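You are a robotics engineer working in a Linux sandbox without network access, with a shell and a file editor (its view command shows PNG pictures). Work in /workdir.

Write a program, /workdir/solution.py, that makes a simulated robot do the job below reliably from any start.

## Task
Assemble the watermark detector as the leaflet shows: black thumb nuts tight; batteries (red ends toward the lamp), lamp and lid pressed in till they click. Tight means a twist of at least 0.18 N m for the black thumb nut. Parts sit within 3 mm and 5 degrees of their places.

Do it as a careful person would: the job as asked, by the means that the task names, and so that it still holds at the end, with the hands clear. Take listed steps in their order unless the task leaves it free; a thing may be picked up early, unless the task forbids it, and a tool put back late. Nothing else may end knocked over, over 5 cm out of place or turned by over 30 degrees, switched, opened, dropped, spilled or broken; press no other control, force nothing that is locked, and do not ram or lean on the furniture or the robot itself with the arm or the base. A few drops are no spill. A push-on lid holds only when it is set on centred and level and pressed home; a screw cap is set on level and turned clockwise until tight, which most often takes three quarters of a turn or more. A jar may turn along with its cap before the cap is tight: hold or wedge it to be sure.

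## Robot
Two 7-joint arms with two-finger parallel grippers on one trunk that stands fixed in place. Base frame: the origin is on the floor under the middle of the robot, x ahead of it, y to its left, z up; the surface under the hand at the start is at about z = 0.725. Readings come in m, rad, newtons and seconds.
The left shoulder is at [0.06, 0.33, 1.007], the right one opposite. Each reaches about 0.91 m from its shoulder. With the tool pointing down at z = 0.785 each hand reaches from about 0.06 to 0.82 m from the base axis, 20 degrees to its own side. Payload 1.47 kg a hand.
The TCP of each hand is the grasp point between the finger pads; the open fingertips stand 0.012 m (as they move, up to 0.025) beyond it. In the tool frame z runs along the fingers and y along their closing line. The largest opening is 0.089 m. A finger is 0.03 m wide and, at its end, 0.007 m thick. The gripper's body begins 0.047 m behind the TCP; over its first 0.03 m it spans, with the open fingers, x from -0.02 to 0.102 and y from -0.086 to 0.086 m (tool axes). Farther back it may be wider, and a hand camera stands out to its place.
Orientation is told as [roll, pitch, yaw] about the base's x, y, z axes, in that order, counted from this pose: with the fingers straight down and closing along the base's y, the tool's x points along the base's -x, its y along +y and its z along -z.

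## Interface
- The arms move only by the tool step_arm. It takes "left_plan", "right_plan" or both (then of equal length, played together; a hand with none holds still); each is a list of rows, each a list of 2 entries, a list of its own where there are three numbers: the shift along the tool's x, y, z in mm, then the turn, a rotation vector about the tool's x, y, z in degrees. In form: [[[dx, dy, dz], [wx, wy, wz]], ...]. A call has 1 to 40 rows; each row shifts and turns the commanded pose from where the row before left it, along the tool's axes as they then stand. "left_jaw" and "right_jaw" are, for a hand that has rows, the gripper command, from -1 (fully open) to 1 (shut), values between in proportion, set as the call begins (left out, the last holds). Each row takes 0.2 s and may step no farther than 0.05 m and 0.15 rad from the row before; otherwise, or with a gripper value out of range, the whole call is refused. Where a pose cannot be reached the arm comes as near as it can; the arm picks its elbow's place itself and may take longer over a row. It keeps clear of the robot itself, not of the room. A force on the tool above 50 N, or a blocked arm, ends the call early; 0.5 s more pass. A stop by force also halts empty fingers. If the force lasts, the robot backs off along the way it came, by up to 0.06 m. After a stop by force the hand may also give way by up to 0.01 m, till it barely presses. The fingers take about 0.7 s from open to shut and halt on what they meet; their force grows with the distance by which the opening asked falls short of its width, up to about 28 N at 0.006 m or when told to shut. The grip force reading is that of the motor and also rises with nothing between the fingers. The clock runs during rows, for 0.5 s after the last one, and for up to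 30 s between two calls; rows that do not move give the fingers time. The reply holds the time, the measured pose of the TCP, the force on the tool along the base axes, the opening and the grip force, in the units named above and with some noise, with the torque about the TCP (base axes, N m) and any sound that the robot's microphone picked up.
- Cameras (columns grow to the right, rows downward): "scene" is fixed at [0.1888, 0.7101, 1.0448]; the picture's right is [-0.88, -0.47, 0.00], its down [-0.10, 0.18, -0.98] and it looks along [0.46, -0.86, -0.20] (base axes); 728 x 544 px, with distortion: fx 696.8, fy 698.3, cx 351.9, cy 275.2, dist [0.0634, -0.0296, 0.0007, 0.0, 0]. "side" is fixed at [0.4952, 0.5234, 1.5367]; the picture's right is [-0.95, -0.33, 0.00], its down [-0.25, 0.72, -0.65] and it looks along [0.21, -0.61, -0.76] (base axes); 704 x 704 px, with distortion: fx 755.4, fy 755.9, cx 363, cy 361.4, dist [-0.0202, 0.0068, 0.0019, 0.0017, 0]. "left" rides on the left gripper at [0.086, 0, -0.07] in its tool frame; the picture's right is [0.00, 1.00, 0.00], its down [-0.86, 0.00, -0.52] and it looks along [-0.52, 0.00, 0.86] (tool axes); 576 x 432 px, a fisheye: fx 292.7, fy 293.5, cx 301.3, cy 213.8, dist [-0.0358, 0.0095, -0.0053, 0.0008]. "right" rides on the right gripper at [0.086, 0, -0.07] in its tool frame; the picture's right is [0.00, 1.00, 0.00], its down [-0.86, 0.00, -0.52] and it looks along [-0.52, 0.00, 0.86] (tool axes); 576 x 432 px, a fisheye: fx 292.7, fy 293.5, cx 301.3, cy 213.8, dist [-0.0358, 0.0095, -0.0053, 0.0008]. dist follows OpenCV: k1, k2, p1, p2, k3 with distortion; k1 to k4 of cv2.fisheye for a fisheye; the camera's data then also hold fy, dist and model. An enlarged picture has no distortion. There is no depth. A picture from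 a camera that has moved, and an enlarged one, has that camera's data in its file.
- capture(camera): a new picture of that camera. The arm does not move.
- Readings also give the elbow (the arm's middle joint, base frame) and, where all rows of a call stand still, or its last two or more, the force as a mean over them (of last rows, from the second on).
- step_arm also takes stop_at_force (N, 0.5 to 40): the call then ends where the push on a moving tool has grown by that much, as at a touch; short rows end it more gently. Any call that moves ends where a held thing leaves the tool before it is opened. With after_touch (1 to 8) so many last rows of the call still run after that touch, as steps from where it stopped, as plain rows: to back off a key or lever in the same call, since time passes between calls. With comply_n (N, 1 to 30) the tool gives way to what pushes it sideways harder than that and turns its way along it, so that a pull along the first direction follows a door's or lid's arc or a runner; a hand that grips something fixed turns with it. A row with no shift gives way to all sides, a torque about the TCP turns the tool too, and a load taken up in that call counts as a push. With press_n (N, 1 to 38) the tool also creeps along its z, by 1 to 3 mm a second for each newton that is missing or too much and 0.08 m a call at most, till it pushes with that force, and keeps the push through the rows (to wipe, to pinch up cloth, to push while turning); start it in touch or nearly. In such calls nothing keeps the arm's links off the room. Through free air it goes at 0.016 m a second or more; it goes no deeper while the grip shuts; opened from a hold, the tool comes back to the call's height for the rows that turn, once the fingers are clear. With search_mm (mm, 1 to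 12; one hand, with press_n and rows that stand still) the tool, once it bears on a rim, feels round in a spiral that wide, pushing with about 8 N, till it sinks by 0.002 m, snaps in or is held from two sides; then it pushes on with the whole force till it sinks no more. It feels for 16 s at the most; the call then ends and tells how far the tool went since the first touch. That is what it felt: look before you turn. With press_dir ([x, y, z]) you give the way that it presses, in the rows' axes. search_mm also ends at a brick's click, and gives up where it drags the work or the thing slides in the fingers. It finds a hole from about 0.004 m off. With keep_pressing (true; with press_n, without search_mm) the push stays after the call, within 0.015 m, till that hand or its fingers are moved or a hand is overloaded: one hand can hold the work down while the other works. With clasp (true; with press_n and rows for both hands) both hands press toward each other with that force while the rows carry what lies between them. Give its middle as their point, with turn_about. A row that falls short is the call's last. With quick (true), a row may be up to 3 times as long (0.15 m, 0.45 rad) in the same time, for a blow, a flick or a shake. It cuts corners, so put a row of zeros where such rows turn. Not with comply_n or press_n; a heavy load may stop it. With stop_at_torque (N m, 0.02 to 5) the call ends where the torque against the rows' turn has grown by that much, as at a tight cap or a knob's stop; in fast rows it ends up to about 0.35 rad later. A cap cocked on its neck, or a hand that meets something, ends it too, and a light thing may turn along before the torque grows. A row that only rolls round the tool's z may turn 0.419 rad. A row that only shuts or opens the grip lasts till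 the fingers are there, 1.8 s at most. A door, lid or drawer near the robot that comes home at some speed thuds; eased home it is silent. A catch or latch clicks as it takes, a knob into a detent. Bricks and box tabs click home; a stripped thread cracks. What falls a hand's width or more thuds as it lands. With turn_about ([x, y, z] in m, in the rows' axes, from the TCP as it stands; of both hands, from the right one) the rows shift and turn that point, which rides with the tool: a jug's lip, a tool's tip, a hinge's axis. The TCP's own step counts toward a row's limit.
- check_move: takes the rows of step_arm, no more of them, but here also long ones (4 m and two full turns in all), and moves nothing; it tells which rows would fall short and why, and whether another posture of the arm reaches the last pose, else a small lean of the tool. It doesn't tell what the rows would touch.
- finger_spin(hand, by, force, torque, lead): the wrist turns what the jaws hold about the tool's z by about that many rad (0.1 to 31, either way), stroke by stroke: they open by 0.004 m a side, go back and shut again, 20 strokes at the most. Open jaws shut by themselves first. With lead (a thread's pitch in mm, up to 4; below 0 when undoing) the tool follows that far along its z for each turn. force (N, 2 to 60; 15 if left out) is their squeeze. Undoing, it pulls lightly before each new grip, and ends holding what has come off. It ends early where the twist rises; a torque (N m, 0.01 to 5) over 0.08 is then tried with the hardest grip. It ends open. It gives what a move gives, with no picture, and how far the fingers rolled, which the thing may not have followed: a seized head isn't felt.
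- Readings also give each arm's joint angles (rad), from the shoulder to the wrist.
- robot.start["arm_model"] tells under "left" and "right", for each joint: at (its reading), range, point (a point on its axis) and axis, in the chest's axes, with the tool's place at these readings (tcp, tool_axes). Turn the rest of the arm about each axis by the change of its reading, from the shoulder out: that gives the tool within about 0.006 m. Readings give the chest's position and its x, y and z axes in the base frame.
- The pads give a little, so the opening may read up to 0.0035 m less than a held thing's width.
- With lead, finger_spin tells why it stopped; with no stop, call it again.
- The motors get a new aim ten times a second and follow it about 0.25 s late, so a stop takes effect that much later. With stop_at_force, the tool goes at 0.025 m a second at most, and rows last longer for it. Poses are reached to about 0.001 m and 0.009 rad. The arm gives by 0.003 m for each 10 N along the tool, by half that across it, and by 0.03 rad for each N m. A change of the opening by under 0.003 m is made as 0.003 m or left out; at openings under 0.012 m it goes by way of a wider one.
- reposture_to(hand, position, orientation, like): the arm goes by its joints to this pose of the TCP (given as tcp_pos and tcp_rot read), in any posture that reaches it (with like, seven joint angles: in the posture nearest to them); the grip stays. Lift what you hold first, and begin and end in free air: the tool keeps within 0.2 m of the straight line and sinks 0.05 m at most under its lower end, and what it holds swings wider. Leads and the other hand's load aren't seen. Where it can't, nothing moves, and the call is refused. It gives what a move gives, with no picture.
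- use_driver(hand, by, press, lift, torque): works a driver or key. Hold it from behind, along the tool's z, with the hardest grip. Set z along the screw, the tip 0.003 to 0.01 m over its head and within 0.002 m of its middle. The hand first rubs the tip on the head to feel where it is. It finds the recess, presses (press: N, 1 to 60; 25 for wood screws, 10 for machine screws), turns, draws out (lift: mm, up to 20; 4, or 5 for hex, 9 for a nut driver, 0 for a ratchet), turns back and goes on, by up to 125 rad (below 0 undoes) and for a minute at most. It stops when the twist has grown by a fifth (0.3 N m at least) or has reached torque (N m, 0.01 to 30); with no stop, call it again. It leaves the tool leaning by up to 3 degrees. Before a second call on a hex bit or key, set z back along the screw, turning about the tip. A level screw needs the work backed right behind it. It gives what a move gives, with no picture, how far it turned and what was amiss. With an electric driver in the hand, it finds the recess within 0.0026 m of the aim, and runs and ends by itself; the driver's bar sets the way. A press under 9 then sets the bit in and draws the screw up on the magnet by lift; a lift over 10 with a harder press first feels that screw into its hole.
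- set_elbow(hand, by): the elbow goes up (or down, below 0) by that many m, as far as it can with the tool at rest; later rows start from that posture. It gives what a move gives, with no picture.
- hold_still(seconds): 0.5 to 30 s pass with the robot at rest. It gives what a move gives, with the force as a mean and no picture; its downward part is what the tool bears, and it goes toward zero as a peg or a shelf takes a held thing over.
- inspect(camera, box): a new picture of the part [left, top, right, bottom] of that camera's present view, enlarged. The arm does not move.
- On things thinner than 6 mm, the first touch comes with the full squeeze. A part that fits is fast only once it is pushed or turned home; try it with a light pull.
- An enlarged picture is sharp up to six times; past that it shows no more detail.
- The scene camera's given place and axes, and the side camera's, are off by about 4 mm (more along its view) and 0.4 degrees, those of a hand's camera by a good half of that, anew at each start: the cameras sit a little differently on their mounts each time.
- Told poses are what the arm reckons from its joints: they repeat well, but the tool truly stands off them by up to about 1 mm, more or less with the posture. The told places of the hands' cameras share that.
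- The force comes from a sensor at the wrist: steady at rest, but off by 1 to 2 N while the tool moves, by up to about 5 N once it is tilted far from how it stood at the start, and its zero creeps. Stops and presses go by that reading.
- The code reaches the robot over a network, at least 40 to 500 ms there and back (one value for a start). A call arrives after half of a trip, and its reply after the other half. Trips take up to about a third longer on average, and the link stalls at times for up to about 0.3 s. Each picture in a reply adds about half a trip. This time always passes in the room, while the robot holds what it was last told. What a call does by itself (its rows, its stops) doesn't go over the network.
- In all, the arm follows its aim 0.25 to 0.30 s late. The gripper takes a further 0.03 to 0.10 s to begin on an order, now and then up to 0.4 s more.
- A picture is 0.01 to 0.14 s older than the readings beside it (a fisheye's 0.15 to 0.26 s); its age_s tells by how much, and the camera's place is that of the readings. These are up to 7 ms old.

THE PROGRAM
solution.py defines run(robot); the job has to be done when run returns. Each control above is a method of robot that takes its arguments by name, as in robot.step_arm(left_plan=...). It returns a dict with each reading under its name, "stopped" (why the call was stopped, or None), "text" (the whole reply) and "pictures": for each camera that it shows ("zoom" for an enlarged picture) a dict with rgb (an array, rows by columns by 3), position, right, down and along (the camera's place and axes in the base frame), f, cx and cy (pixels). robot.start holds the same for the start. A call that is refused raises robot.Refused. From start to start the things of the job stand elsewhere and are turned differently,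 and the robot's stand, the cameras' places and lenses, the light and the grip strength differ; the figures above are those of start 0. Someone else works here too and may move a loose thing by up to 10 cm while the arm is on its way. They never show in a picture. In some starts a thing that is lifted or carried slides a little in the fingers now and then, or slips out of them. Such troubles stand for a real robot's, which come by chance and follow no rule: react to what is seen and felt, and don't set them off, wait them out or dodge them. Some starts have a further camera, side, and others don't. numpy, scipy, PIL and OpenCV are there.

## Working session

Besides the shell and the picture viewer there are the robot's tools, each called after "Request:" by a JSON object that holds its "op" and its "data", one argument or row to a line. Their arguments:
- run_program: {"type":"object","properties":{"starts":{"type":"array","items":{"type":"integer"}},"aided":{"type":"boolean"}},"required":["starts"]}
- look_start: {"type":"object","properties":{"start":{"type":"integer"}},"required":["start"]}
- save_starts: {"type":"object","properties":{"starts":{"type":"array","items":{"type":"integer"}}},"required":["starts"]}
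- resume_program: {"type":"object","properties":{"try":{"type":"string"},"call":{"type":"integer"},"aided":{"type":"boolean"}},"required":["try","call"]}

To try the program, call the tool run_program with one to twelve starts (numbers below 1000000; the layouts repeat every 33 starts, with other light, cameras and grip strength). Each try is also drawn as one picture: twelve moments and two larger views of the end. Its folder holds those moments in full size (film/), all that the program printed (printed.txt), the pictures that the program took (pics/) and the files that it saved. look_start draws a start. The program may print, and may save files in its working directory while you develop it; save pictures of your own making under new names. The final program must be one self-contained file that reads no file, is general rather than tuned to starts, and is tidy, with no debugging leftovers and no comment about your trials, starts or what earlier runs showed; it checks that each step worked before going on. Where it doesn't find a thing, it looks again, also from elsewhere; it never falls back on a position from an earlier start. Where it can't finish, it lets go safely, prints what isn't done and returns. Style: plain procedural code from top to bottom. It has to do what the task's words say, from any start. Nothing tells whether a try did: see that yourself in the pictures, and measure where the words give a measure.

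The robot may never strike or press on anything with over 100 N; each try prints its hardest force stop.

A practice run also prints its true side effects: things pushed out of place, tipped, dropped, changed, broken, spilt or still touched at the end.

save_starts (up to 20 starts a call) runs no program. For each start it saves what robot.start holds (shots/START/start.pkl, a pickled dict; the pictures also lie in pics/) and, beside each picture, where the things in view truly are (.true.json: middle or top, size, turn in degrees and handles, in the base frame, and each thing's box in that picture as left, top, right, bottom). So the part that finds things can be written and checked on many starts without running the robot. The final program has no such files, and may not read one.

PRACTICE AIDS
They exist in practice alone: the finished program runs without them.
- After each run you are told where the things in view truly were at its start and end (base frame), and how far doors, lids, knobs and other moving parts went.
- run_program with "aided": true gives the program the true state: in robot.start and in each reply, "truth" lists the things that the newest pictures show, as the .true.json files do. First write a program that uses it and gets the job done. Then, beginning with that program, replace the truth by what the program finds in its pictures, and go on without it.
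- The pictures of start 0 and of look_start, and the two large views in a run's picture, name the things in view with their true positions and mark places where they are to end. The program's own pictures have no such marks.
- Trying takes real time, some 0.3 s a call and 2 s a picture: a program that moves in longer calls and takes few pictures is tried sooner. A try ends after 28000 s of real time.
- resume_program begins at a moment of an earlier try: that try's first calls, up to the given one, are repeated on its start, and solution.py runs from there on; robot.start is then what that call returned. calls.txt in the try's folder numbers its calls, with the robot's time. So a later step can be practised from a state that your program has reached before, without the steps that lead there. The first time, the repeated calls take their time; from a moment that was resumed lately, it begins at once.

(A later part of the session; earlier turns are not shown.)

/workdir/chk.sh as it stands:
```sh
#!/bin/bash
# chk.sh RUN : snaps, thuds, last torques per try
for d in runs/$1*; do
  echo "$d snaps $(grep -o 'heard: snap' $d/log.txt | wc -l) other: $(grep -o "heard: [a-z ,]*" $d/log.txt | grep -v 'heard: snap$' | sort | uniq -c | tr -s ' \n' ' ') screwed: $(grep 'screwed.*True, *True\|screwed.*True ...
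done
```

Request:
{"op": "run_program", "data": {
  "starts": [245,246,247,248,249,250,251,252,253,254,255,256],
  "aided": false
}}

```text
start 245: the program ran to its end; ended at 1422 s after 627 calls; force stops 0; side effects: none; picture: runs/053_start245/film.png
truly, at the start (base frame, m): detector base middle [0.602, -0.037, 0.758], turned -177.0 degrees; stamp plate middle [0.623, -0.162, 0.729], turned -88.0 degrees; clear acrylic block middle [0.626, -0.254, 0.735], turned -108.0 degrees; blue clamp frame middle [0.729, -0.182, 0.74], turned -110.0 degrees; green filter slide middle [0.654, 0.077, 0.756], turned -108.0 degrees; black thumb nut middle [0.546, -0.191, 0.731], turned -54.0 degrees; black thumb nut middle [0.544, -0.246, 0.731], turned 98.0 degrees; orange lamp plug middle [0.778, 0.197, 0.741], turned -81.0 degrees; battery middle [0.64, 0.306, 0.736], turned -125.0 degrees; battery middle [0.683, 0.276, 0.736], turned -125.0 degrees; grey battery lid middle [0.523, 0.095, 0.734], turned 84.0 degrees; orange index tab middle [0.57, -0.405, 0.738], turned -99.0 degrees; filter holder middle [0.654, 0.077, 0.735], turned -18.0 degrees; frame rest middle [0.729, -0.182, 0.731], turned -110.0 degrees; battery rest middle [0.661, 0.292, 0.729], turned -125.0 degrees; purple index tab middle [0.645, -0.405, 0.738], turned -81.0 degrees
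truly, at the end (base frame, m): detector base middle [0.601, -0.036, 0.758], turned -179.0 degrees; stamp plate middle [0.539, -0.038, 0.751], turned 1.0 degrees; clear acrylic block middle [0.539, -0.037, 0.765], turned 1.0 degrees; blue clamp frame middle [0.539, -0.037, 0.778], turned 1.0 degrees; green filter slide middle [0.578, -0.037, 0.768], turned 1.0 degrees; black thumb nut middle [0.538, 0.0, 0.787], turned 132.0 degrees; black thumb nut middle [0.539, -0.074, 0.787], turned -15.0 degrees; orange lamp plug middle [0.601, -0.036, 0.763], turned -179.0 degrees; battery middle [0.663, -0.044, 0.754], turned -179.0 degrees; battery middle [0.662, -0.025, 0.754], turned -179.0 degrees; grey battery lid middle [0.663, -0.035, 0.758], turned 1.0 degrees; green index tab middle [0.57, -0.47, 0.738], turned -88.0 degrees; orange index tab middle [0.57, -0.405, 0.738], turned -99.0 degrees; comb rail middle [0.64, -0.543, 0.759], turned 0.0 degrees; red index tab middle [0.645, -0.47, 0.738], turned -83.0 degrees; purple index tab middle [0.645, -0.405, 0.738], turned -81.0 degrees
[718 p6] Trouble: the fingers did not close on the orange lamp plug
[732 p6] Trouble: the orange lamp plug is not where it was
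[1417 p10] The detector is assembled.

start 246: the program ran to its end; ended at 816 s after 474 calls; force stops 0; side effects: none; picture: runs/053_start246/film.png
truly, at the start (base frame, m): detector base middle [0.641, -0.069, 0.758], turned 157.0 degrees; stamp plate middle [0.474, -0.084, 0.729], turned -101.0 degrees; clear acrylic block middle [0.662, -0.312, 0.735], turned -116.0 degrees; blue clamp frame middle [0.68, -0.229, 0.74], turned -80.0 degrees; green filter slide middle [0.704, 0.139, 0.756], turned -69.0 degrees; black thumb nut middle [0.469, -0.326, 0.731], turned 39.0 degrees; black thumb nut middle [0.566, -0.302, 0.731], turned -13.0 degrees; orange lamp plug middle [0.594, 0.118, 0.741], turned -33.0 degrees; battery middle [0.612, 0.263, 0.736], turned -86.0 degrees; battery middle [0.664, 0.266, 0.736], turned -86.0 degrees; grey battery lid middle [0.463, 0.047, 0.734], turned -164.0 degrees; orange index tab middle [0.52, -0.455, 0.738], turned -99.0 degrees; purple index tab middle [0.595, -0.455, 0.738], turned -81.0 degrees; frame rest middle [0.68, -0.229, 0.731], turned -80.0 degrees; green index tab middle [0.52, -0.52, 0.738], turned -88.0 degrees; red index tab middle [0.595, -0.52, 0.738], turned -83.0 degrees
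truly, at the end (base frame, m): detector base middle [0.621, -0.053, 0.758], turned -114.0 degrees; stamp plate middle [0.595, -0.11, 0.751], turned 66.0 degrees; clear acrylic block middle [0.595, -0.11, 0.765], turned 66.0 degrees; blue clamp frame middle [0.594, -0.11, 0.778], turned 67.0 degrees; green filter slide middle [0.611, -0.075, 0.768], turned -114.0 degrees; black thumb nut middle [0.561, -0.095, 0.787], turned 153.0 degrees; black thumb nut middle [0.629, -0.125, 0.787], turned -149.0 degrees; orange lamp plug middle [0.621, -0.053, 0.763], turned -114.0 degrees; battery middle [0.637, 0.007, 0.754], turned -114.0 degrees; battery middle [0.655, -0.001, 0.754], turned -115.0 degrees; grey battery lid middle [0.646, 0.003, 0.756], turned 66.0 degrees; orange index tab middle [0.52, -0.455, 0.738], turned -99.0 degrees; green index tab middle [0.52, -0.52, 0.738], turned -88.0 degrees; purple index tab middle [0.595, -0.455, 0.738], turned -81.0 degrees; red index tab middle [0.595, -0.52, 0.738], turned -83.0 degrees; comb rail middle [0.59, -0.593, 0.759], turned 0.0 degrees
[811 p10] The detector is assembled.

start 247: the program ran to its end; ended at 976 s after 473 calls; force stops 0; side effects: none; picture: runs/053_start247/film.png
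truly, at the start (base frame, m): detector base middle [0.458, 0.016, 0.758], turned -77.0 degrees; stamp plate middle [0.516, -0.155, 0.729], turned -83.0 degrees; clear acrylic block middle [0.504, -0.3, 0.735], turned -103.0 degrees; blue clamp frame middle [0.67, -0.182, 0.74], turned -105.0 degrees; green filter slide middle [0.657, 0.23, 0.756], turned -99.0 degrees; black thumb nut middle [0.574, -0.312, 0.731], turned 7.0 degrees; black thumb nut middle [0.697, -0.315, 0.731], turned -42.0 degrees; orange lamp plug middle [0.589, 0.217, 0.741], turned -33.0 degrees; battery middle [0.61, 0.316, 0.736], turned -101.0 degrees; battery middle [0.661, 0.306, 0.736], turned -101.0 degrees; grey battery lid middle [0.643, 0.036, 0.734], turned 67.0 degrees; filter holder middle [0.657, 0.23, 0.735], turned -9.0 degrees; battery rest middle [0.634, 0.311, 0.729], turned -101.0 degrees; leaflet middle [0.82, 0.1, 0.858], turned -86.0 degrees; frame rest middle [0.67, -0.182, 0.731], turned -105.0 degrees; orange index tab middle [0.47, -0.405, 0.738], turned -99.0 degrees
truly, at the end (base frame, m): detector base middle [0.458, 0.015, 0.758], turned -78.0 degrees; stamp plate middle [0.471, -0.046, 0.751], turned -78.0 degrees; clear acrylic block middle [0.471, -0.046, 0.765], turned -78.0 degrees; blue clamp frame middle [0.472, -0.046, 0.778], turned -78.0 degrees; green filter slide middle [0.463, -0.008, 0.768], turned 102.0 degrees; black thumb nut middle [0.435, -0.054, 0.787], turned 74.0 degrees; black thumb nut middle [0.507, -0.038, 0.787], turned -97.0 degrees; orange lamp plug middle [0.458, 0.015, 0.763], turned -78.0 degrees; battery middle [0.436, 0.073, 0.754], turned -79.0 degrees; battery middle [0.455, 0.077, 0.754], turned -78.0 degrees; grey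 battery lid middle [0.445, 0.075, 0.756], turned 102.0 degrees; green index tab middle [0.47, -0.47, 0.738], turned -88.0 degrees; orange index tab middle [0.47, -0.405, 0.738], turned -99.0 degrees; comb rail middle [0.54, -0.543, 0.759], turned 0.0 degrees; red index tab middle [0.545, -0.47, 0.738], turned -83.0 degrees; purple index tab middle [0.545, -0.405, 0.738], turned -81.0 degrees
[972 p10] The detector is assembled.

start 248: the program ran to its end; ended at 1221 s after 571 calls; force stops 0; side effects: none; picture: runs/053_start248/film.png
truly, at the start (base frame, m): detector base middle [0.661, 0.052, 0.758], turned 89.0 degrees; stamp plate middle [0.503, -0.091, 0.729], turned -82.0 degrees; clear acrylic block middle [0.584, -0.236, 0.735], turned -95.0 degrees; blue clamp frame middle [0.696, -0.214, 0.74], turned -105.0 degrees; green filter slide middle [0.733, 0.205, 0.756], turned -106.0 degrees; black thumb nut middle [0.526, 0.078, 0.731], turned -67.0 degrees; black thumb nut middle [0.468, -0.299, 0.731], turned 103.0 degrees; orange lamp plug middle [0.597, 0.222, 0.741], turned -92.0 degrees; battery middle [0.638, 0.296, 0.736], turned -88.0 degrees; battery middle [0.69, 0.297, 0.736], turned -88.0 degrees; grey battery lid middle [0.512, 0.176, 0.734], turned 110.0 degrees; frame rest middle [0.696, -0.214, 0.731], turned -105.0 degrees; orange index tab middle [0.52, -0.405, 0.738], turned -99.0 degrees; purple index tab middle [0.595, -0.405, 0.738], turned -82.0 degrees; battery rest middle [0.664, 0.297, 0.729], turned -88.0 degrees; green index tab middle [0.52, -0.47, 0.738], turned -88.0 degrees
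truly, at the end (base frame, m): detector base middle [0.637, 0.034, 0.758], turned 104.0 degrees; stamp plate middle [0.622, 0.095, 0.751], turned -75.0 degrees; clear acrylic block middle [0.622, 0.094, 0.765], turned -76.0 degrees; blue clamp frame middle [0.622, 0.094, 0.778], turned -76.0 degrees; green filter slide middle [0.632, 0.057, 0.768], turned -75.0 degrees; black thumb nut middle [0.658, 0.104, 0.787], turned -62.0 degrees; black thumb nut middle [0.586, 0.086, 0.787], turned -161.0 degrees; orange lamp plug middle [0.637, 0.034, 0.763], turned 104.0 degrees; battery middle [0.662, -0.023, 0.754], turned 104.0 degrees; battery middle [0.643, -0.028, 0.754], turned 104.0 degrees; grey battery lid middle [0.653, -0.025, 0.756], turned 104.0 degrees; green index tab middle [0.52, -0.47, 0.738], turned -88.0 degrees; orange index tab middle [0.52, -0.405, 0.738], turned -99.0 degrees; comb rail middle [0.59, -0.543, 0.759], turned 0.0 degrees; red index tab middle [0.595, -0.47, 0.738], turned -83.0 degrees; purple index tab middle [0.595, -0.405, 0.738], turned -82.0 degrees
[128 p0] Trouble: the left hand was stopped on its way (stopped in row 7 (left hand): the held thing left the tool; the commanded pose is now the measured one)
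[1216 p10] The detector is assembled.

start 249: the program ran to its end; ended at 934 s after 494 calls; force stops 0; side effects: none; picture: runs/053_start249/film.png
truly, at the start (base frame, m): detector base middle [0.505, 0.052, 0.758], turned 93.0 degrees; stamp plate middle [0.507, -0.099, 0.729], turned -70.0 degrees; clear acrylic block middle [0.453, -0.228, 0.735], turned -81.0 degrees; blue clamp frame middle [0.665, -0.14, 0.74], turned -62.0 degrees; green filter slide middle [0.65, 0.233, 0.756], turned -66.0 degrees; black thumb nut middle [0.684, 0.046, 0.731], turned 171.0 degrees; black thumb nut middle [0.566, -0.234, 0.731], turned -180.0 degrees; orange lamp plug middle [0.479, 0.211, 0.741], turned -66.0 degrees; battery middle [0.621, 0.342, 0.736], turned -93.0 degrees; battery middle [0.673, 0.34, 0.736], turned -93.0 degrees; grey battery lid middle [0.499, 0.327, 0.734], turned 91.0 degrees; battery rest middle [0.646, 0.341, 0.729], turned -93.0 degrees; filter holder middle [0.65, 0.233, 0.735], turned 24.0 degrees; frame rest middle [0.665, -0.14, 0.731], turned -62.0 degrees; orange index tab middle [0.47, -0.355, 0.738], turned -99.0 degrees
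truly, at the end (base frame, m): detector base middle [0.504, 0.054, 0.758], turned 92.0 degrees; stamp plate middle [0.501, 0.117, 0.751], turned -88.0 degrees; clear acrylic block middle [0.501, 0.117, 0.765], turned -88.0 degrees; blue clamp frame middle [0.501, 0.116, 0.778], turned -88.0 degrees; green filter slide middle [0.503, 0.078, 0.768], turned 92.0 degrees; black thumb nut middle [0.464, 0.115, 0.787], turned -9.0 degrees; black thumb nut middle [0.538, 0.118, 0.787], turned 89.0 degrees; orange lamp plug middle [0.504, 0.055, 0.763], turned 92.0 degrees; battery middle [0.516, -0.007, 0.754], turned 92.0 degrees; battery middle [0.497, -0.007, 0.754], turned 93.0 degrees; grey battery lid middle [0.507, -0.007, 0.756], turned -88.0 degrees; green index tab middle [0.47, -0.42, 0.738], turned -88.0 degrees; orange index tab middle [0.47, -0.355, 0.738], turned -99.0 degrees; comb rail middle [0.54, -0.493, 0.759], turned 0.0 degrees; comb rail middle [0.54, -0.537, 0.759], turned 0.0 degrees; red index tab middle [0.545, -0.42, 0.738], turned -83.0 degrees
[929 p10] The detector is assembled.

start 250: the program ran to its end; ended at 1070 s after 521 calls; force stops 0; side effects: none; picture: runs/053_start250/film.png
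truly, at the start (base frame, m): detector base middle [0.621, -0.033, 0.758], turned 6.0 degrees; stamp plate middle [0.63, -0.183, 0.729], turned -110.0 degrees; clear acrylic block middle [0.527, -0.21, 0.735], turned -92.0 degrees; blue clamp frame middle [0.725, -0.194, 0.74], turned -88.0 degrees; green filter slide middle [0.669, 0.111, 0.756], turned -90.0 degrees; black thumb nut middle [0.776, -0.307, 0.731], turned -130.0 degrees; black thumb nut middle [0.787, 0.132, 0.731], turned 174.0 degrees; orange lamp plug middle [0.75, 0.178, 0.741], turned -98.0 degrees; battery middle [0.694, 0.276, 0.736], turned -93.0 degrees; battery middle [0.746, 0.273, 0.736], turned -93.0 degrees; grey battery lid middle [0.533, 0.284, 0.734], turned 125.0 degrees; frame rest middle [0.725, -0.194, 0.731], turned -88.0 degrees; orange index tab middle [0.57, -0.405, 0.738], turned -99.0 degrees; filter holder middle [0.669, 0.111, 0.735], turned 0.0 degrees; battery rest middle [0.72, 0.275, 0.729], turned -93.0 degrees; purple index tab middle [0.645, -0.405, 0.738], turned -82.0 degrees
truly, at the end (base frame, m): detector base middle [0.622, -0.031, 0.758], turned 4.0 degrees; stamp plate middle [0.684, -0.027, 0.751], turned -176.0 degrees; clear acrylic block middle [0.685, -0.027, 0.765], turned -176.0 degrees; blue clamp frame middle [0.685, -0.027, 0.778], turned 5.0 degrees; green filter slide middle [0.646, -0.03, 0.768], turned -176.0 degrees; black thumb nut middle [0.687, -0.064, 0.787], turned 155.0 degrees; black thumb nut middle [0.682, 0.01, 0.787], turned -151.0 degrees; orange lamp plug middle [0.623, -0.031, 0.763], turned 4.0 degrees; battery middle [0.56, -0.026, 0.754], turned 4.0 degrees; battery middle [0.562, -0.045, 0.754], turned 4.0 degrees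; grey battery lid middle [0.561, -0.035, 0.756], turned 4.0 degrees; green index tab middle [0.57, -0.47, 0.738], turned -88.0 degrees; orange index tab middle [0.57, -0.405, 0.738], turned -99.0 degrees; comb rail middle [0.64, -0.543, 0.759], turned 0.0 degrees; red index tab middle [0.645, -0.47, 0.738], turned -83.0 degrees; purple index tab middle [0.645, -0.405, 0.738], turned -82.0 degrees
[213 p3] Trouble: the fingers did not close on the black thumb nut
[232 p3] Trouble: the black thumb nut is not where it was
[1066 p10] The detector is assembled.

start 251: the program ran to its end; ended at 1015 s after 572 calls; force stops 0; side effects: none; picture: runs/053_start251/film.png
truly, at the start (base frame, m): detector base middle [0.516, 0.189, 0.758], turned 86.0 degrees; stamp plate middle [0.535, -0.053, 0.729], turned -90.0 degrees; clear acrylic block middle [0.576, -0.236, 0.735], turned -66.0 degrees; blue clamp frame middle [0.695, -0.087, 0.74], turned -96.0 degrees; green filter slide middle [0.789, 0.139, 0.756], turned -65.0 degrees; black thumb nut middle [0.649, -0.235, 0.731], turned -172.0 degrees; black thumb nut middle [0.638, 0.049, 0.731], turned 116.0 degrees; orange lamp plug middle [0.653, 0.117, 0.741], turned -80.0 degrees; battery middle [0.741, 0.306, 0.736], turned -102.0 degrees; battery middle [0.792, 0.295, 0.736], turned -102.0 degrees; grey battery lid middle [0.639, 0.283, 0.734], turned 141.0 degrees; frame rest middle [0.695, -0.087, 0.731], turned -96.0 degrees; orange index tab middle [0.57, -0.405, 0.738], turned -99.0 degrees; purple index tab middle [0.645, -0.405, 0.738], turned -81.0 degrees
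truly, at the end (base frame, m): detector base middle [0.52, 0.111, 0.758], turned 101.0 degrees; stamp plate middle [0.508, 0.172, 0.751], turned -79.0 degrees; clear acrylic block middle [0.508, 0.172, 0.765], turned -79.0 degrees; blue clamp frame middle [0.508, 0.172, 0.778], turned -78.0 degrees; green filter slide middle [0.515, 0.133, 0.768], turned -79.0 degrees; black thumb nut middle [0.472, 0.165, 0.787], turned 3.0 degrees; black thumb nut middle [0.544, 0.179, 0.787], turned 84.0 degrees; orange lamp plug middle [0.519, 0.111, 0.763], turned 100.0 degrees; battery middle [0.54, 0.052, 0.754], turned 101.0 degrees; battery middle [0.522, 0.048, 0.754], turned 101.0 degrees; grey battery lid middle [0.531, 0.05, 0.758], turned -79.0 degrees; green index tab middle [0.57, -0.47, 0.738], turned -88.0 degrees; orange index tab middle [0.57, -0.405, 0.738], turned -99.0 degrees; comb rail middle [0.64, -0.543, 0.759], turned 0.0 degrees; red index tab middle [0.645, -0.47, 0.738], turned -83.0 degrees; purple index tab middle [0.645, -0.405, 0.738], turned -81.0 degrees
[837 p7] Trouble: the left hand was stopped on its way (stopped in row 22 (left hand): the held thing left the tool; the commanded pose is now the measured one)
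[1010 p10] The detector is assembled.

start 252: the program ran to its end; ended at 887 s after 509 calls; force stops 0; side effects: none; picture: runs/053_start252/film.png
truly, at the start (base frame, m): detector base middle [0.551, 0.022, 0.758], turned -26.0 degrees; stamp plate middle [0.537, -0.237, 0.729], turned -83.0 degrees; clear acrylic block middle [0.539, -0.332, 0.735], turned -71.0 degrees; blue clamp frame middle [0.688, -0.276, 0.74], turned -88.0 degrees; green filter slide middle [0.724, 0.143, 0.756], turned -125.0 degrees; black thumb nut middle [0.657, -0.151, 0.731], turned 146.0 degrees; black thumb nut middle [0.716, -0.087, 0.731], turned 1.0 degrees; orange lamp plug middle [0.757, 0.032, 0.741], turned -78.0 degrees; battery middle [0.699, 0.22, 0.736], turned -90.0 degrees; battery middle [0.751, 0.22, 0.736], turned -90.0 degrees; grey battery lid middle [0.577, 0.232, 0.734], turned -101.0 degrees; frame rest middle [0.688, -0.276, 0.731], turned -88.0 degrees; orange index tab middle [0.52, -0.455, 0.738], turned -99.0 degrees; purple index tab middle [0.595, -0.455, 0.738], turned -81.0 degrees
truly, at the end (base frame, m): detector base middle [0.551, 0.023, 0.758], turned -25.0 degrees; stamp plate middle [0.608, -0.003, 0.751], turned -25.0 degrees; clear acrylic block middle [0.608, -0.003, 0.765], turned -25.0 degrees; blue clamp frame middle [0.608, -0.004, 0.778], turned -24.0 degrees; green filter slide middle [0.573, 0.013, 0.768], turned -25.0 degrees; black thumb nut middle [0.592, -0.037, 0.787], turned 18.0 degrees; black thumb nut middle [0.624, 0.03, 0.787], turned 166.0 degrees; orange lamp plug middle [0.552, 0.023, 0.763], turned -25.0 degrees; battery middle [0.5, 0.057, 0.754], turned -25.0 degrees; battery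 middle [0.492, 0.04, 0.754], turned -25.0 degrees; grey battery lid middle [0.496, 0.049, 0.756], turned 155.0 degrees; orange index tab middle [0.52, -0.455, 0.738], turned -99.0 degrees; green index tab middle [0.52, -0.52, 0.738], turned -88.0 degrees; purple index tab middle [0.595, -0.455, 0.738], turned -81.0 degrees; red index tab middle [0.595, -0.52, 0.738], turned -83.0 degrees; comb rail middle [0.59, -0.593, 0.759], turned 0.0 degrees
[70 p0] Trouble: the stamp plate is not where it was
[806 p9] Trouble: the left hand was stopped on its way (stopped in row 14 (left hand): the held thing left the tool; the commanded pose is now the measured one)
[883 p10] The detector is assembled.

start 253: the program ran to its end; ended at 944 s after 500 calls; force stops 0; side effects: none; picture: runs/053_start253/film.png
truly, at the start (base frame, m): detector base middle [0.556, -0.205, 0.758], turned 7.0 degrees; stamp plate middle [0.559, -0.336, 0.729], turned -85.0 degrees; clear acrylic block middle [0.606, -0.445, 0.735], turned -66.0 degrees; blue clamp frame middle [0.661, -0.351, 0.74], turned -102.0 degrees; green filter slide middle [0.624, -0.023, 0.756], turned -63.0 degrees; black thumb nut middle [0.702, -0.499, 0.731], turned -3.0 degrees; black thumb nut middle [0.459, -0.349, 0.731], turned 61.0 degrees; orange lamp plug middle [0.705, 0.019, 0.741], turned -45.0 degrees; battery middle [0.617, 0.147, 0.736], turned -127.0 degrees; battery middle [0.658, 0.116, 0.736], turned -127.0 degrees; grey battery lid middle [0.487, -0.08, 0.734], turned 178.0 degrees; orange index tab middle [0.52, -0.555, 0.738], turned -99.0 degrees; filter holder middle [0.624, -0.023, 0.735], turned 27.0 degrees; purple index tab middle [0.595, -0.555, 0.738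], turned -81.0 degrees; green index tab middle [0.52, -0.62, 0.738], turned -88.0 degrees; battery rest middle [0.637, 0.132, 0.729], turned -127.0 degrees
truly, at the end (base frame, m): detector base middle [0.556, -0.206, 0.758], turned 7.0 degrees; stamp plate middle [0.618, -0.199, 0.751], turned -174.0 degrees; clear acrylic block middle [0.618, -0.199, 0.765], turned -173.0 degrees; blue clamp frame middle [0.618, -0.199, 0.778], turned -173.0 degrees; green filter slide middle [0.58, -0.203, 0.768], turned -174.0 degrees; black thumb nut middle [0.614, -0.162, 0.787], turned -42.0 degrees; black thumb nut middle [0.622, -0.235, 0.787], turned -94.0 degrees; orange lamp plug middle [0.556, -0.206, 0.763], turned 7.0 degrees; battery middle [0.496, -0.222, 0.754], turned 7.0 degrees; battery middle [0.494, -0.203, 0.754], turned 6.0 degrees; grey battery lid middle [0.495, -0.213, 0.756], turned -173.0 degrees; orange index tab middle [0.52, -0.555, 0.738], turned -99.0 degrees; green index tab middle [0.52, -0.62, 0.738], turned -88.0 degrees; purple index tab middle [0.595, -0.555, 0.738], turned -81.0 degrees; red index tab middle [0.595, -0.62, 0.738], turned -83.0 degrees; frame rest middle [0.66, -0.351, 0.731], turned -102.0 degrees
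[940 p10] The detector is assembled.

start 254: the program ran to its end; ended at 949 s after 528 calls; force stops 0; side effects: none; picture: runs/053_start254/film.png
truly, at the start (base frame, m): detector base middle [0.514, -0.06, 0.758], turned 166.0 degrees; stamp plate middle [0.579, -0.288, 0.729], turned -82.0 degrees; clear acrylic block middle [0.464, -0.318, 0.735], turned -102.0 degrees; blue clamp frame middle [0.745, -0.291, 0.74], turned -101.0 degrees; green filter slide middle [0.731, 0.014, 0.756], turned -105.0 degrees; black thumb nut middle [0.62, -0.186, 0.731], turned 121.0 degrees; black thumb nut middle [0.647, -0.425, 0.731], turned -117.0 degrees; orange lamp plug middle [0.494, 0.046, 0.741], turned -84.0 degrees; battery middle [0.592, 0.224, 0.736], turned -113.0 degrees; battery middle [0.64, 0.204, 0.736], turned -113.0 degrees; grey battery lid middle [0.697, -0.069, 0.734], turned 59.0 degrees; battery rest middle [0.615, 0.214, 0.729], turned -113.0 degrees; filter holder middle [0.731, 0.014, 0.735], turned -15.0 degrees
truly, at the end (base frame, m): detector base middle [0.513, -0.06, 0.758], turned 166.0 degrees; stamp plate middle [0.452, -0.046, 0.751], turned -14.0 degrees; clear acrylic block middle [0.452, -0.045, 0.765], turned -14.0 degrees; blue clamp frame middle [0.453, -0.045, 0.778], turned -14.0 degrees; green filter slide middle [0.49, -0.055, 0.768], turned -14.0 degrees; black thumb nut middle [0.443, -0.081, 0.787], turned -83.0 degrees; black thumb nut middle [0.461, -0.009, 0.787], turned 158.0 degrees; orange lamp plug middle [0.513, -0.06, 0.763], turned 166.0 degrees; battery middle [0.575, -0.065, 0.754], turned 166.0 degrees; battery middle [0.57, -0.084, 0.754], turned 166.0 degrees; grey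 battery lid middle [0.573, -0.074, 0.756], turned -14.0 degrees; orange index tab middle [0.52, -0.505, 0.738], turned -99.0 degrees; green index tab middle [0.52, -0.57, 0.738], turned -88.0 degrees; purple index tab middle [0.595, -0.505, 0.738], turned -81.0 degrees; red index tab middle [0.595, -0.57, 0.738], turned -83.0 degrees; comb rail middle [0.59, -0.643, 0.759], turned 0.0 degrees
[945 p10] The detector is assembled.

start 255: the program ran to its end; ended at 886 s after 479 calls; force stops 0; side effects: none; picture: runs/053_start255/film.png
truly, at the start (base frame, m): detector base middle [0.459, 0.079, 0.758], turned 20.0 degrees; stamp plate middle [0.46, -0.136, 0.729], turned -55.0 degrees; clear acrylic block middle [0.357, -0.169, 0.735], turned -96.0 degrees; blue clamp frame middle [0.599, -0.07, 0.74], turned -63.0 degrees; green filter slide middle [0.614, 0.291, 0.756], turned -115.0 degrees; black thumb nut middle [0.576, -0.146, 0.731], turned 3.0 degrees; black thumb nut middle [0.463, -0.038, 0.731], turned 83.0 degrees; orange lamp plug middle [0.628, 0.127, 0.741], turned -95.0 degrees; battery middle [0.446, 0.324, 0.736], turned -79.0 degrees; battery middle [0.497, 0.334, 0.736], turned -79.0 degrees; grey battery lid middle [0.366, 0.239, 0.734], turned 11.0 degrees; frame rest middle [0.599, -0.07, 0.731], turned -63.0 degrees; battery rest middle [0.47, 0.329, 0.729], turned -79.0 degrees; filter holder middle [0.614, 0.291, 0.735], turned -25.0 degrees; orange index tab middle [0.42, -0.355, 0.738], turned -99.0 degrees; purple index tab middle [0.495, -0.355, 0.738], turned -81.0 degrees
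truly, at the end (base frame, m): detector base middle [0.461, 0.083, 0.758], turned 19.0 degrees; stamp plate middle [0.519, 0.103, 0.751], turned -161.0 degrees; clear acrylic block middle [0.519, 0.103, 0.765], turned -161.0 degrees; blue clamp frame middle [0.519, 0.104, 0.778], turned -160.0 degrees; green filter slide middle [0.483, 0.09, 0.768], turned 19.0 degrees; black thumb nut middle [0.508, 0.138, 0.787], turned -7.0 degrees; black thumb nut middle [0.532, 0.068, 0.787], turned 3.0 degrees; orange lamp plug middle [0.461, 0.083, 0.763], turned 19.0 degrees; battery middle [0.406, 0.053, 0.754], turned 19.0 degrees; battery middle [0.4, 0.071, 0.754], turned 19.0 degrees; grey battery lid middle [0.402, 0.062, 0.758], turned -161.0 degrees; green index tab middle [0.42, -0.42, 0.738], turned -88.0 degrees; comb rail middle [0.49, -0.493, 0.759], turned 0.0 degrees; orange index tab middle [0.42, -0.355, 0.738], turned -99.0 degrees; comb rail middle [0.49, -0.537, 0.759], turned 0.0 degrees; red index tab middle [0.495, -0.42, 0.738], turned -83.0 degrees
[881 p10] The detector is assembled.

start 256: the program ran to its end; ended at 823 s after 494 calls; force stops 0; side effects: none; picture: runs/053_start256/film.png
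truly, at the start (base frame, m): detector base middle [0.659, -0.007, 0.758], turned -95.0 degrees; stamp plate middle [0.559, -0.158, 0.729], turned -87.0 degrees; clear acrylic block middle [0.671, -0.284, 0.735], turned -75.0 degrees; blue clamp frame middle [0.673, -0.196, 0.74], turned -71.0 degrees; green filter slide middle [0.668, 0.265, 0.756], turned -91.0 degrees; black thumb nut middle [0.545, -0.066, 0.731], turned -90.0 degrees; black thumb nut middle [0.446, -0.079, 0.731], turned -149.0 degrees; orange lamp plug middle [0.627, 0.156, 0.741], turned -32.0 degrees; battery middle [0.743, 0.31, 0.736], turned -64.0 degrees; battery middle [0.79, 0.333, 0.736], turned -64.0 degrees; grey battery lid middle [0.47, 0.074, 0.734], turned -25.0 degrees; orange index tab middle [0.52, -0.405, 0.738], turned -99.0 degrees; frame rest middle [0.673, -0.196, 0.731], turned -71.0 degrees; purple index tab middle [0.595, -0.405, 0.738], turned -81.0 degrees; green index tab middle [0.52, -0.47, 0.738], turned -88.0 degrees; blue index tab middle [0.67, -0.405, 0.738], turned -98.0 degrees
truly, at the end (base frame, m): detector base middle [0.658, -0.008, 0.758], turned -96.0 degrees; stamp plate middle [0.652, -0.07, 0.751], turned -96.0 degrees; clear acrylic block middle [0.652, -0.07, 0.765], turned -96.0 degrees; blue clamp frame middle [0.652, -0.069, 0.778], turned -96.0 degrees; green filter slide middle [0.656, -0.031, 0.768], turned -96.0 degrees; black thumb nut middle [0.689, -0.074, 0.787], turned -146.0 degrees; black thumb nut middle [0.615, -0.066, 0.787], turned -160.0 degrees; orange lamp plug middle [0.658, -0.008, 0.763], turned -96.0 degrees; battery middle [0.655, 0.054, 0.754], turned -96.0 degrees; battery middle [0.674, 0.052, 0.754], turned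 -96.0 degrees; grey battery lid middle [0.665, 0.053, 0.758], turned 84.0 degrees; green index tab middle [0.52, -0.47, 0.738], turned -88.0 degrees; orange index tab middle [0.52, -0.405, 0.738], turned -99.0 degrees; comb rail middle [0.59, -0.543, 0.759], turned 0.0 degrees; red index tab middle [0.595, -0.47, 0.738], turned -83.0 degrees; purple index tab middle [0.595, -0.405, 0.738], turned -81.0 degrees
[764 p9] Trouble: the grey battery lid is not where it was
[818 p10] The detector is assembled.
```

```bash
cd /workdir && ./chk.sh 053 2>&1 | tail -60
```

```text
runs/053_start245 snaps 4 other:  screwed: 6.38/True 6.47/True 0.38/True  lowers 20 real 1362
runs/053_start246 snaps 4 other:  screwed: 3.81/True 3.49/True 0.00/True  lowers 14 real 873.
runs/053_start247 snaps 4 other:  screwed: 5.50/True 7.34/True 0.04/True  lowers 14 real 976.
runs/053_start248 snaps 4 other:  1 heard: thud  screwed: 3.91/True 6.05/True 0.00/True  lowers 22 real 1147
runs/053_start249 snaps 4 other:  screwed: 6.26/True 4.58/True 0.33/True  lowers 16 real 958.
runs/053_start250 snaps 4 other:  screwed: 5.44/True 5.06/True 0.21/True  lowers 16 real 1091
runs/053_start251 snaps 4 other:  1 heard: thud  screwed: 8.67/True 3.60/True 0.23/True  lowers 22 real 1015
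runs/053_start252 snaps 4 other:  1 heard: thud  screwed: 5.05/True 3.46/True 0.01/True  lowers 15 real 944.
runs/053_start253 snaps 4 other:  screwed: 4.41/True 3.21/True 0.14/True  lowers 15 real 1007
runs/053_start254 snaps 4 other:  screwed: 8.73/True 6.32/True 0.12/True  lowers 18 real 986.
runs/053_start255 snaps 4 other:  screwed: 7.26/True 4.95/True 0.02/True  lowers 14 real 932.
runs/053_start256 snaps 4 other:  screwed: 7.00/True 3.11/True 0.00/True  lowers 15 real 907.
```

```bash
cd /workdir && cat build.sh && ls src && wc -l src/* && ls
```

```text
#!/bin/bash
# ./build.sh final => clean file ; ./build.sh ['python line'] => debug build
cd /workdir
if [ "$1" = final ]; then cat src/[a-h]_*.py > solution.py; else cat src/[a-h]_*.py src/x_debug.py > solution.py; echo "$1" >> solution.py; fi
python3 -m py_compile solution.py
a_head.py
b_models.py
c_vision.py
d_motion.py
e_plan.py
f_find.py
g_job.py
x_debug.py
    86 src/a_head.py
   217 src/b_models.py
   301 src/c_vision.py
   248 src/d_motion.py
   428 src/e_plan.py
   275 src/f_find.py
   465 src/g_job.py
   222 src/x_debug.py
  2242 total
__pycache__
body.py
build.sh
chk.sh
dev.py
drop.py
drop2.py
drop3.py
drop4.py
dv.py
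exp.py
exp2.py
exp3.py
exp4.py
expA.py
expB.py
final_049.py
final_candidate.py
fitbase.py
fitparts.py
fitparts2.py
lg.sh
lib0.py
mont.py
off.py
ortho.py
pics
res.sh
runs
shots
solution.py
src
src_ctx10
src_ctx11
src_ctx12
src_ctx13
src_ctx2
src_ctx5
src_ctx7
src_ctx8
src_ctx9
st1.py
st2.py
st3.py
start0
sub.py
t1.py
t10.py
t11.py
t12.py
t13.py
t14.py
t15.py
t16.py
t17.py
t18.py
t19.py
t2.py
t20.py
t21.py
t22.py
t23.py
t24.py
t25.py
t26.py
t27.py
t28.py
t29.py
t3.py
t30.py
t31.py
t32.py
t33.py
t34.py
t35.py
t36.py
t37.py
t38.py
t39.py
t4.py
t40.py
t41.py
t42.py
t43.py
t5.py
t6.py
t7.py
t8.py
t9.py
tab.py
vis.py
```

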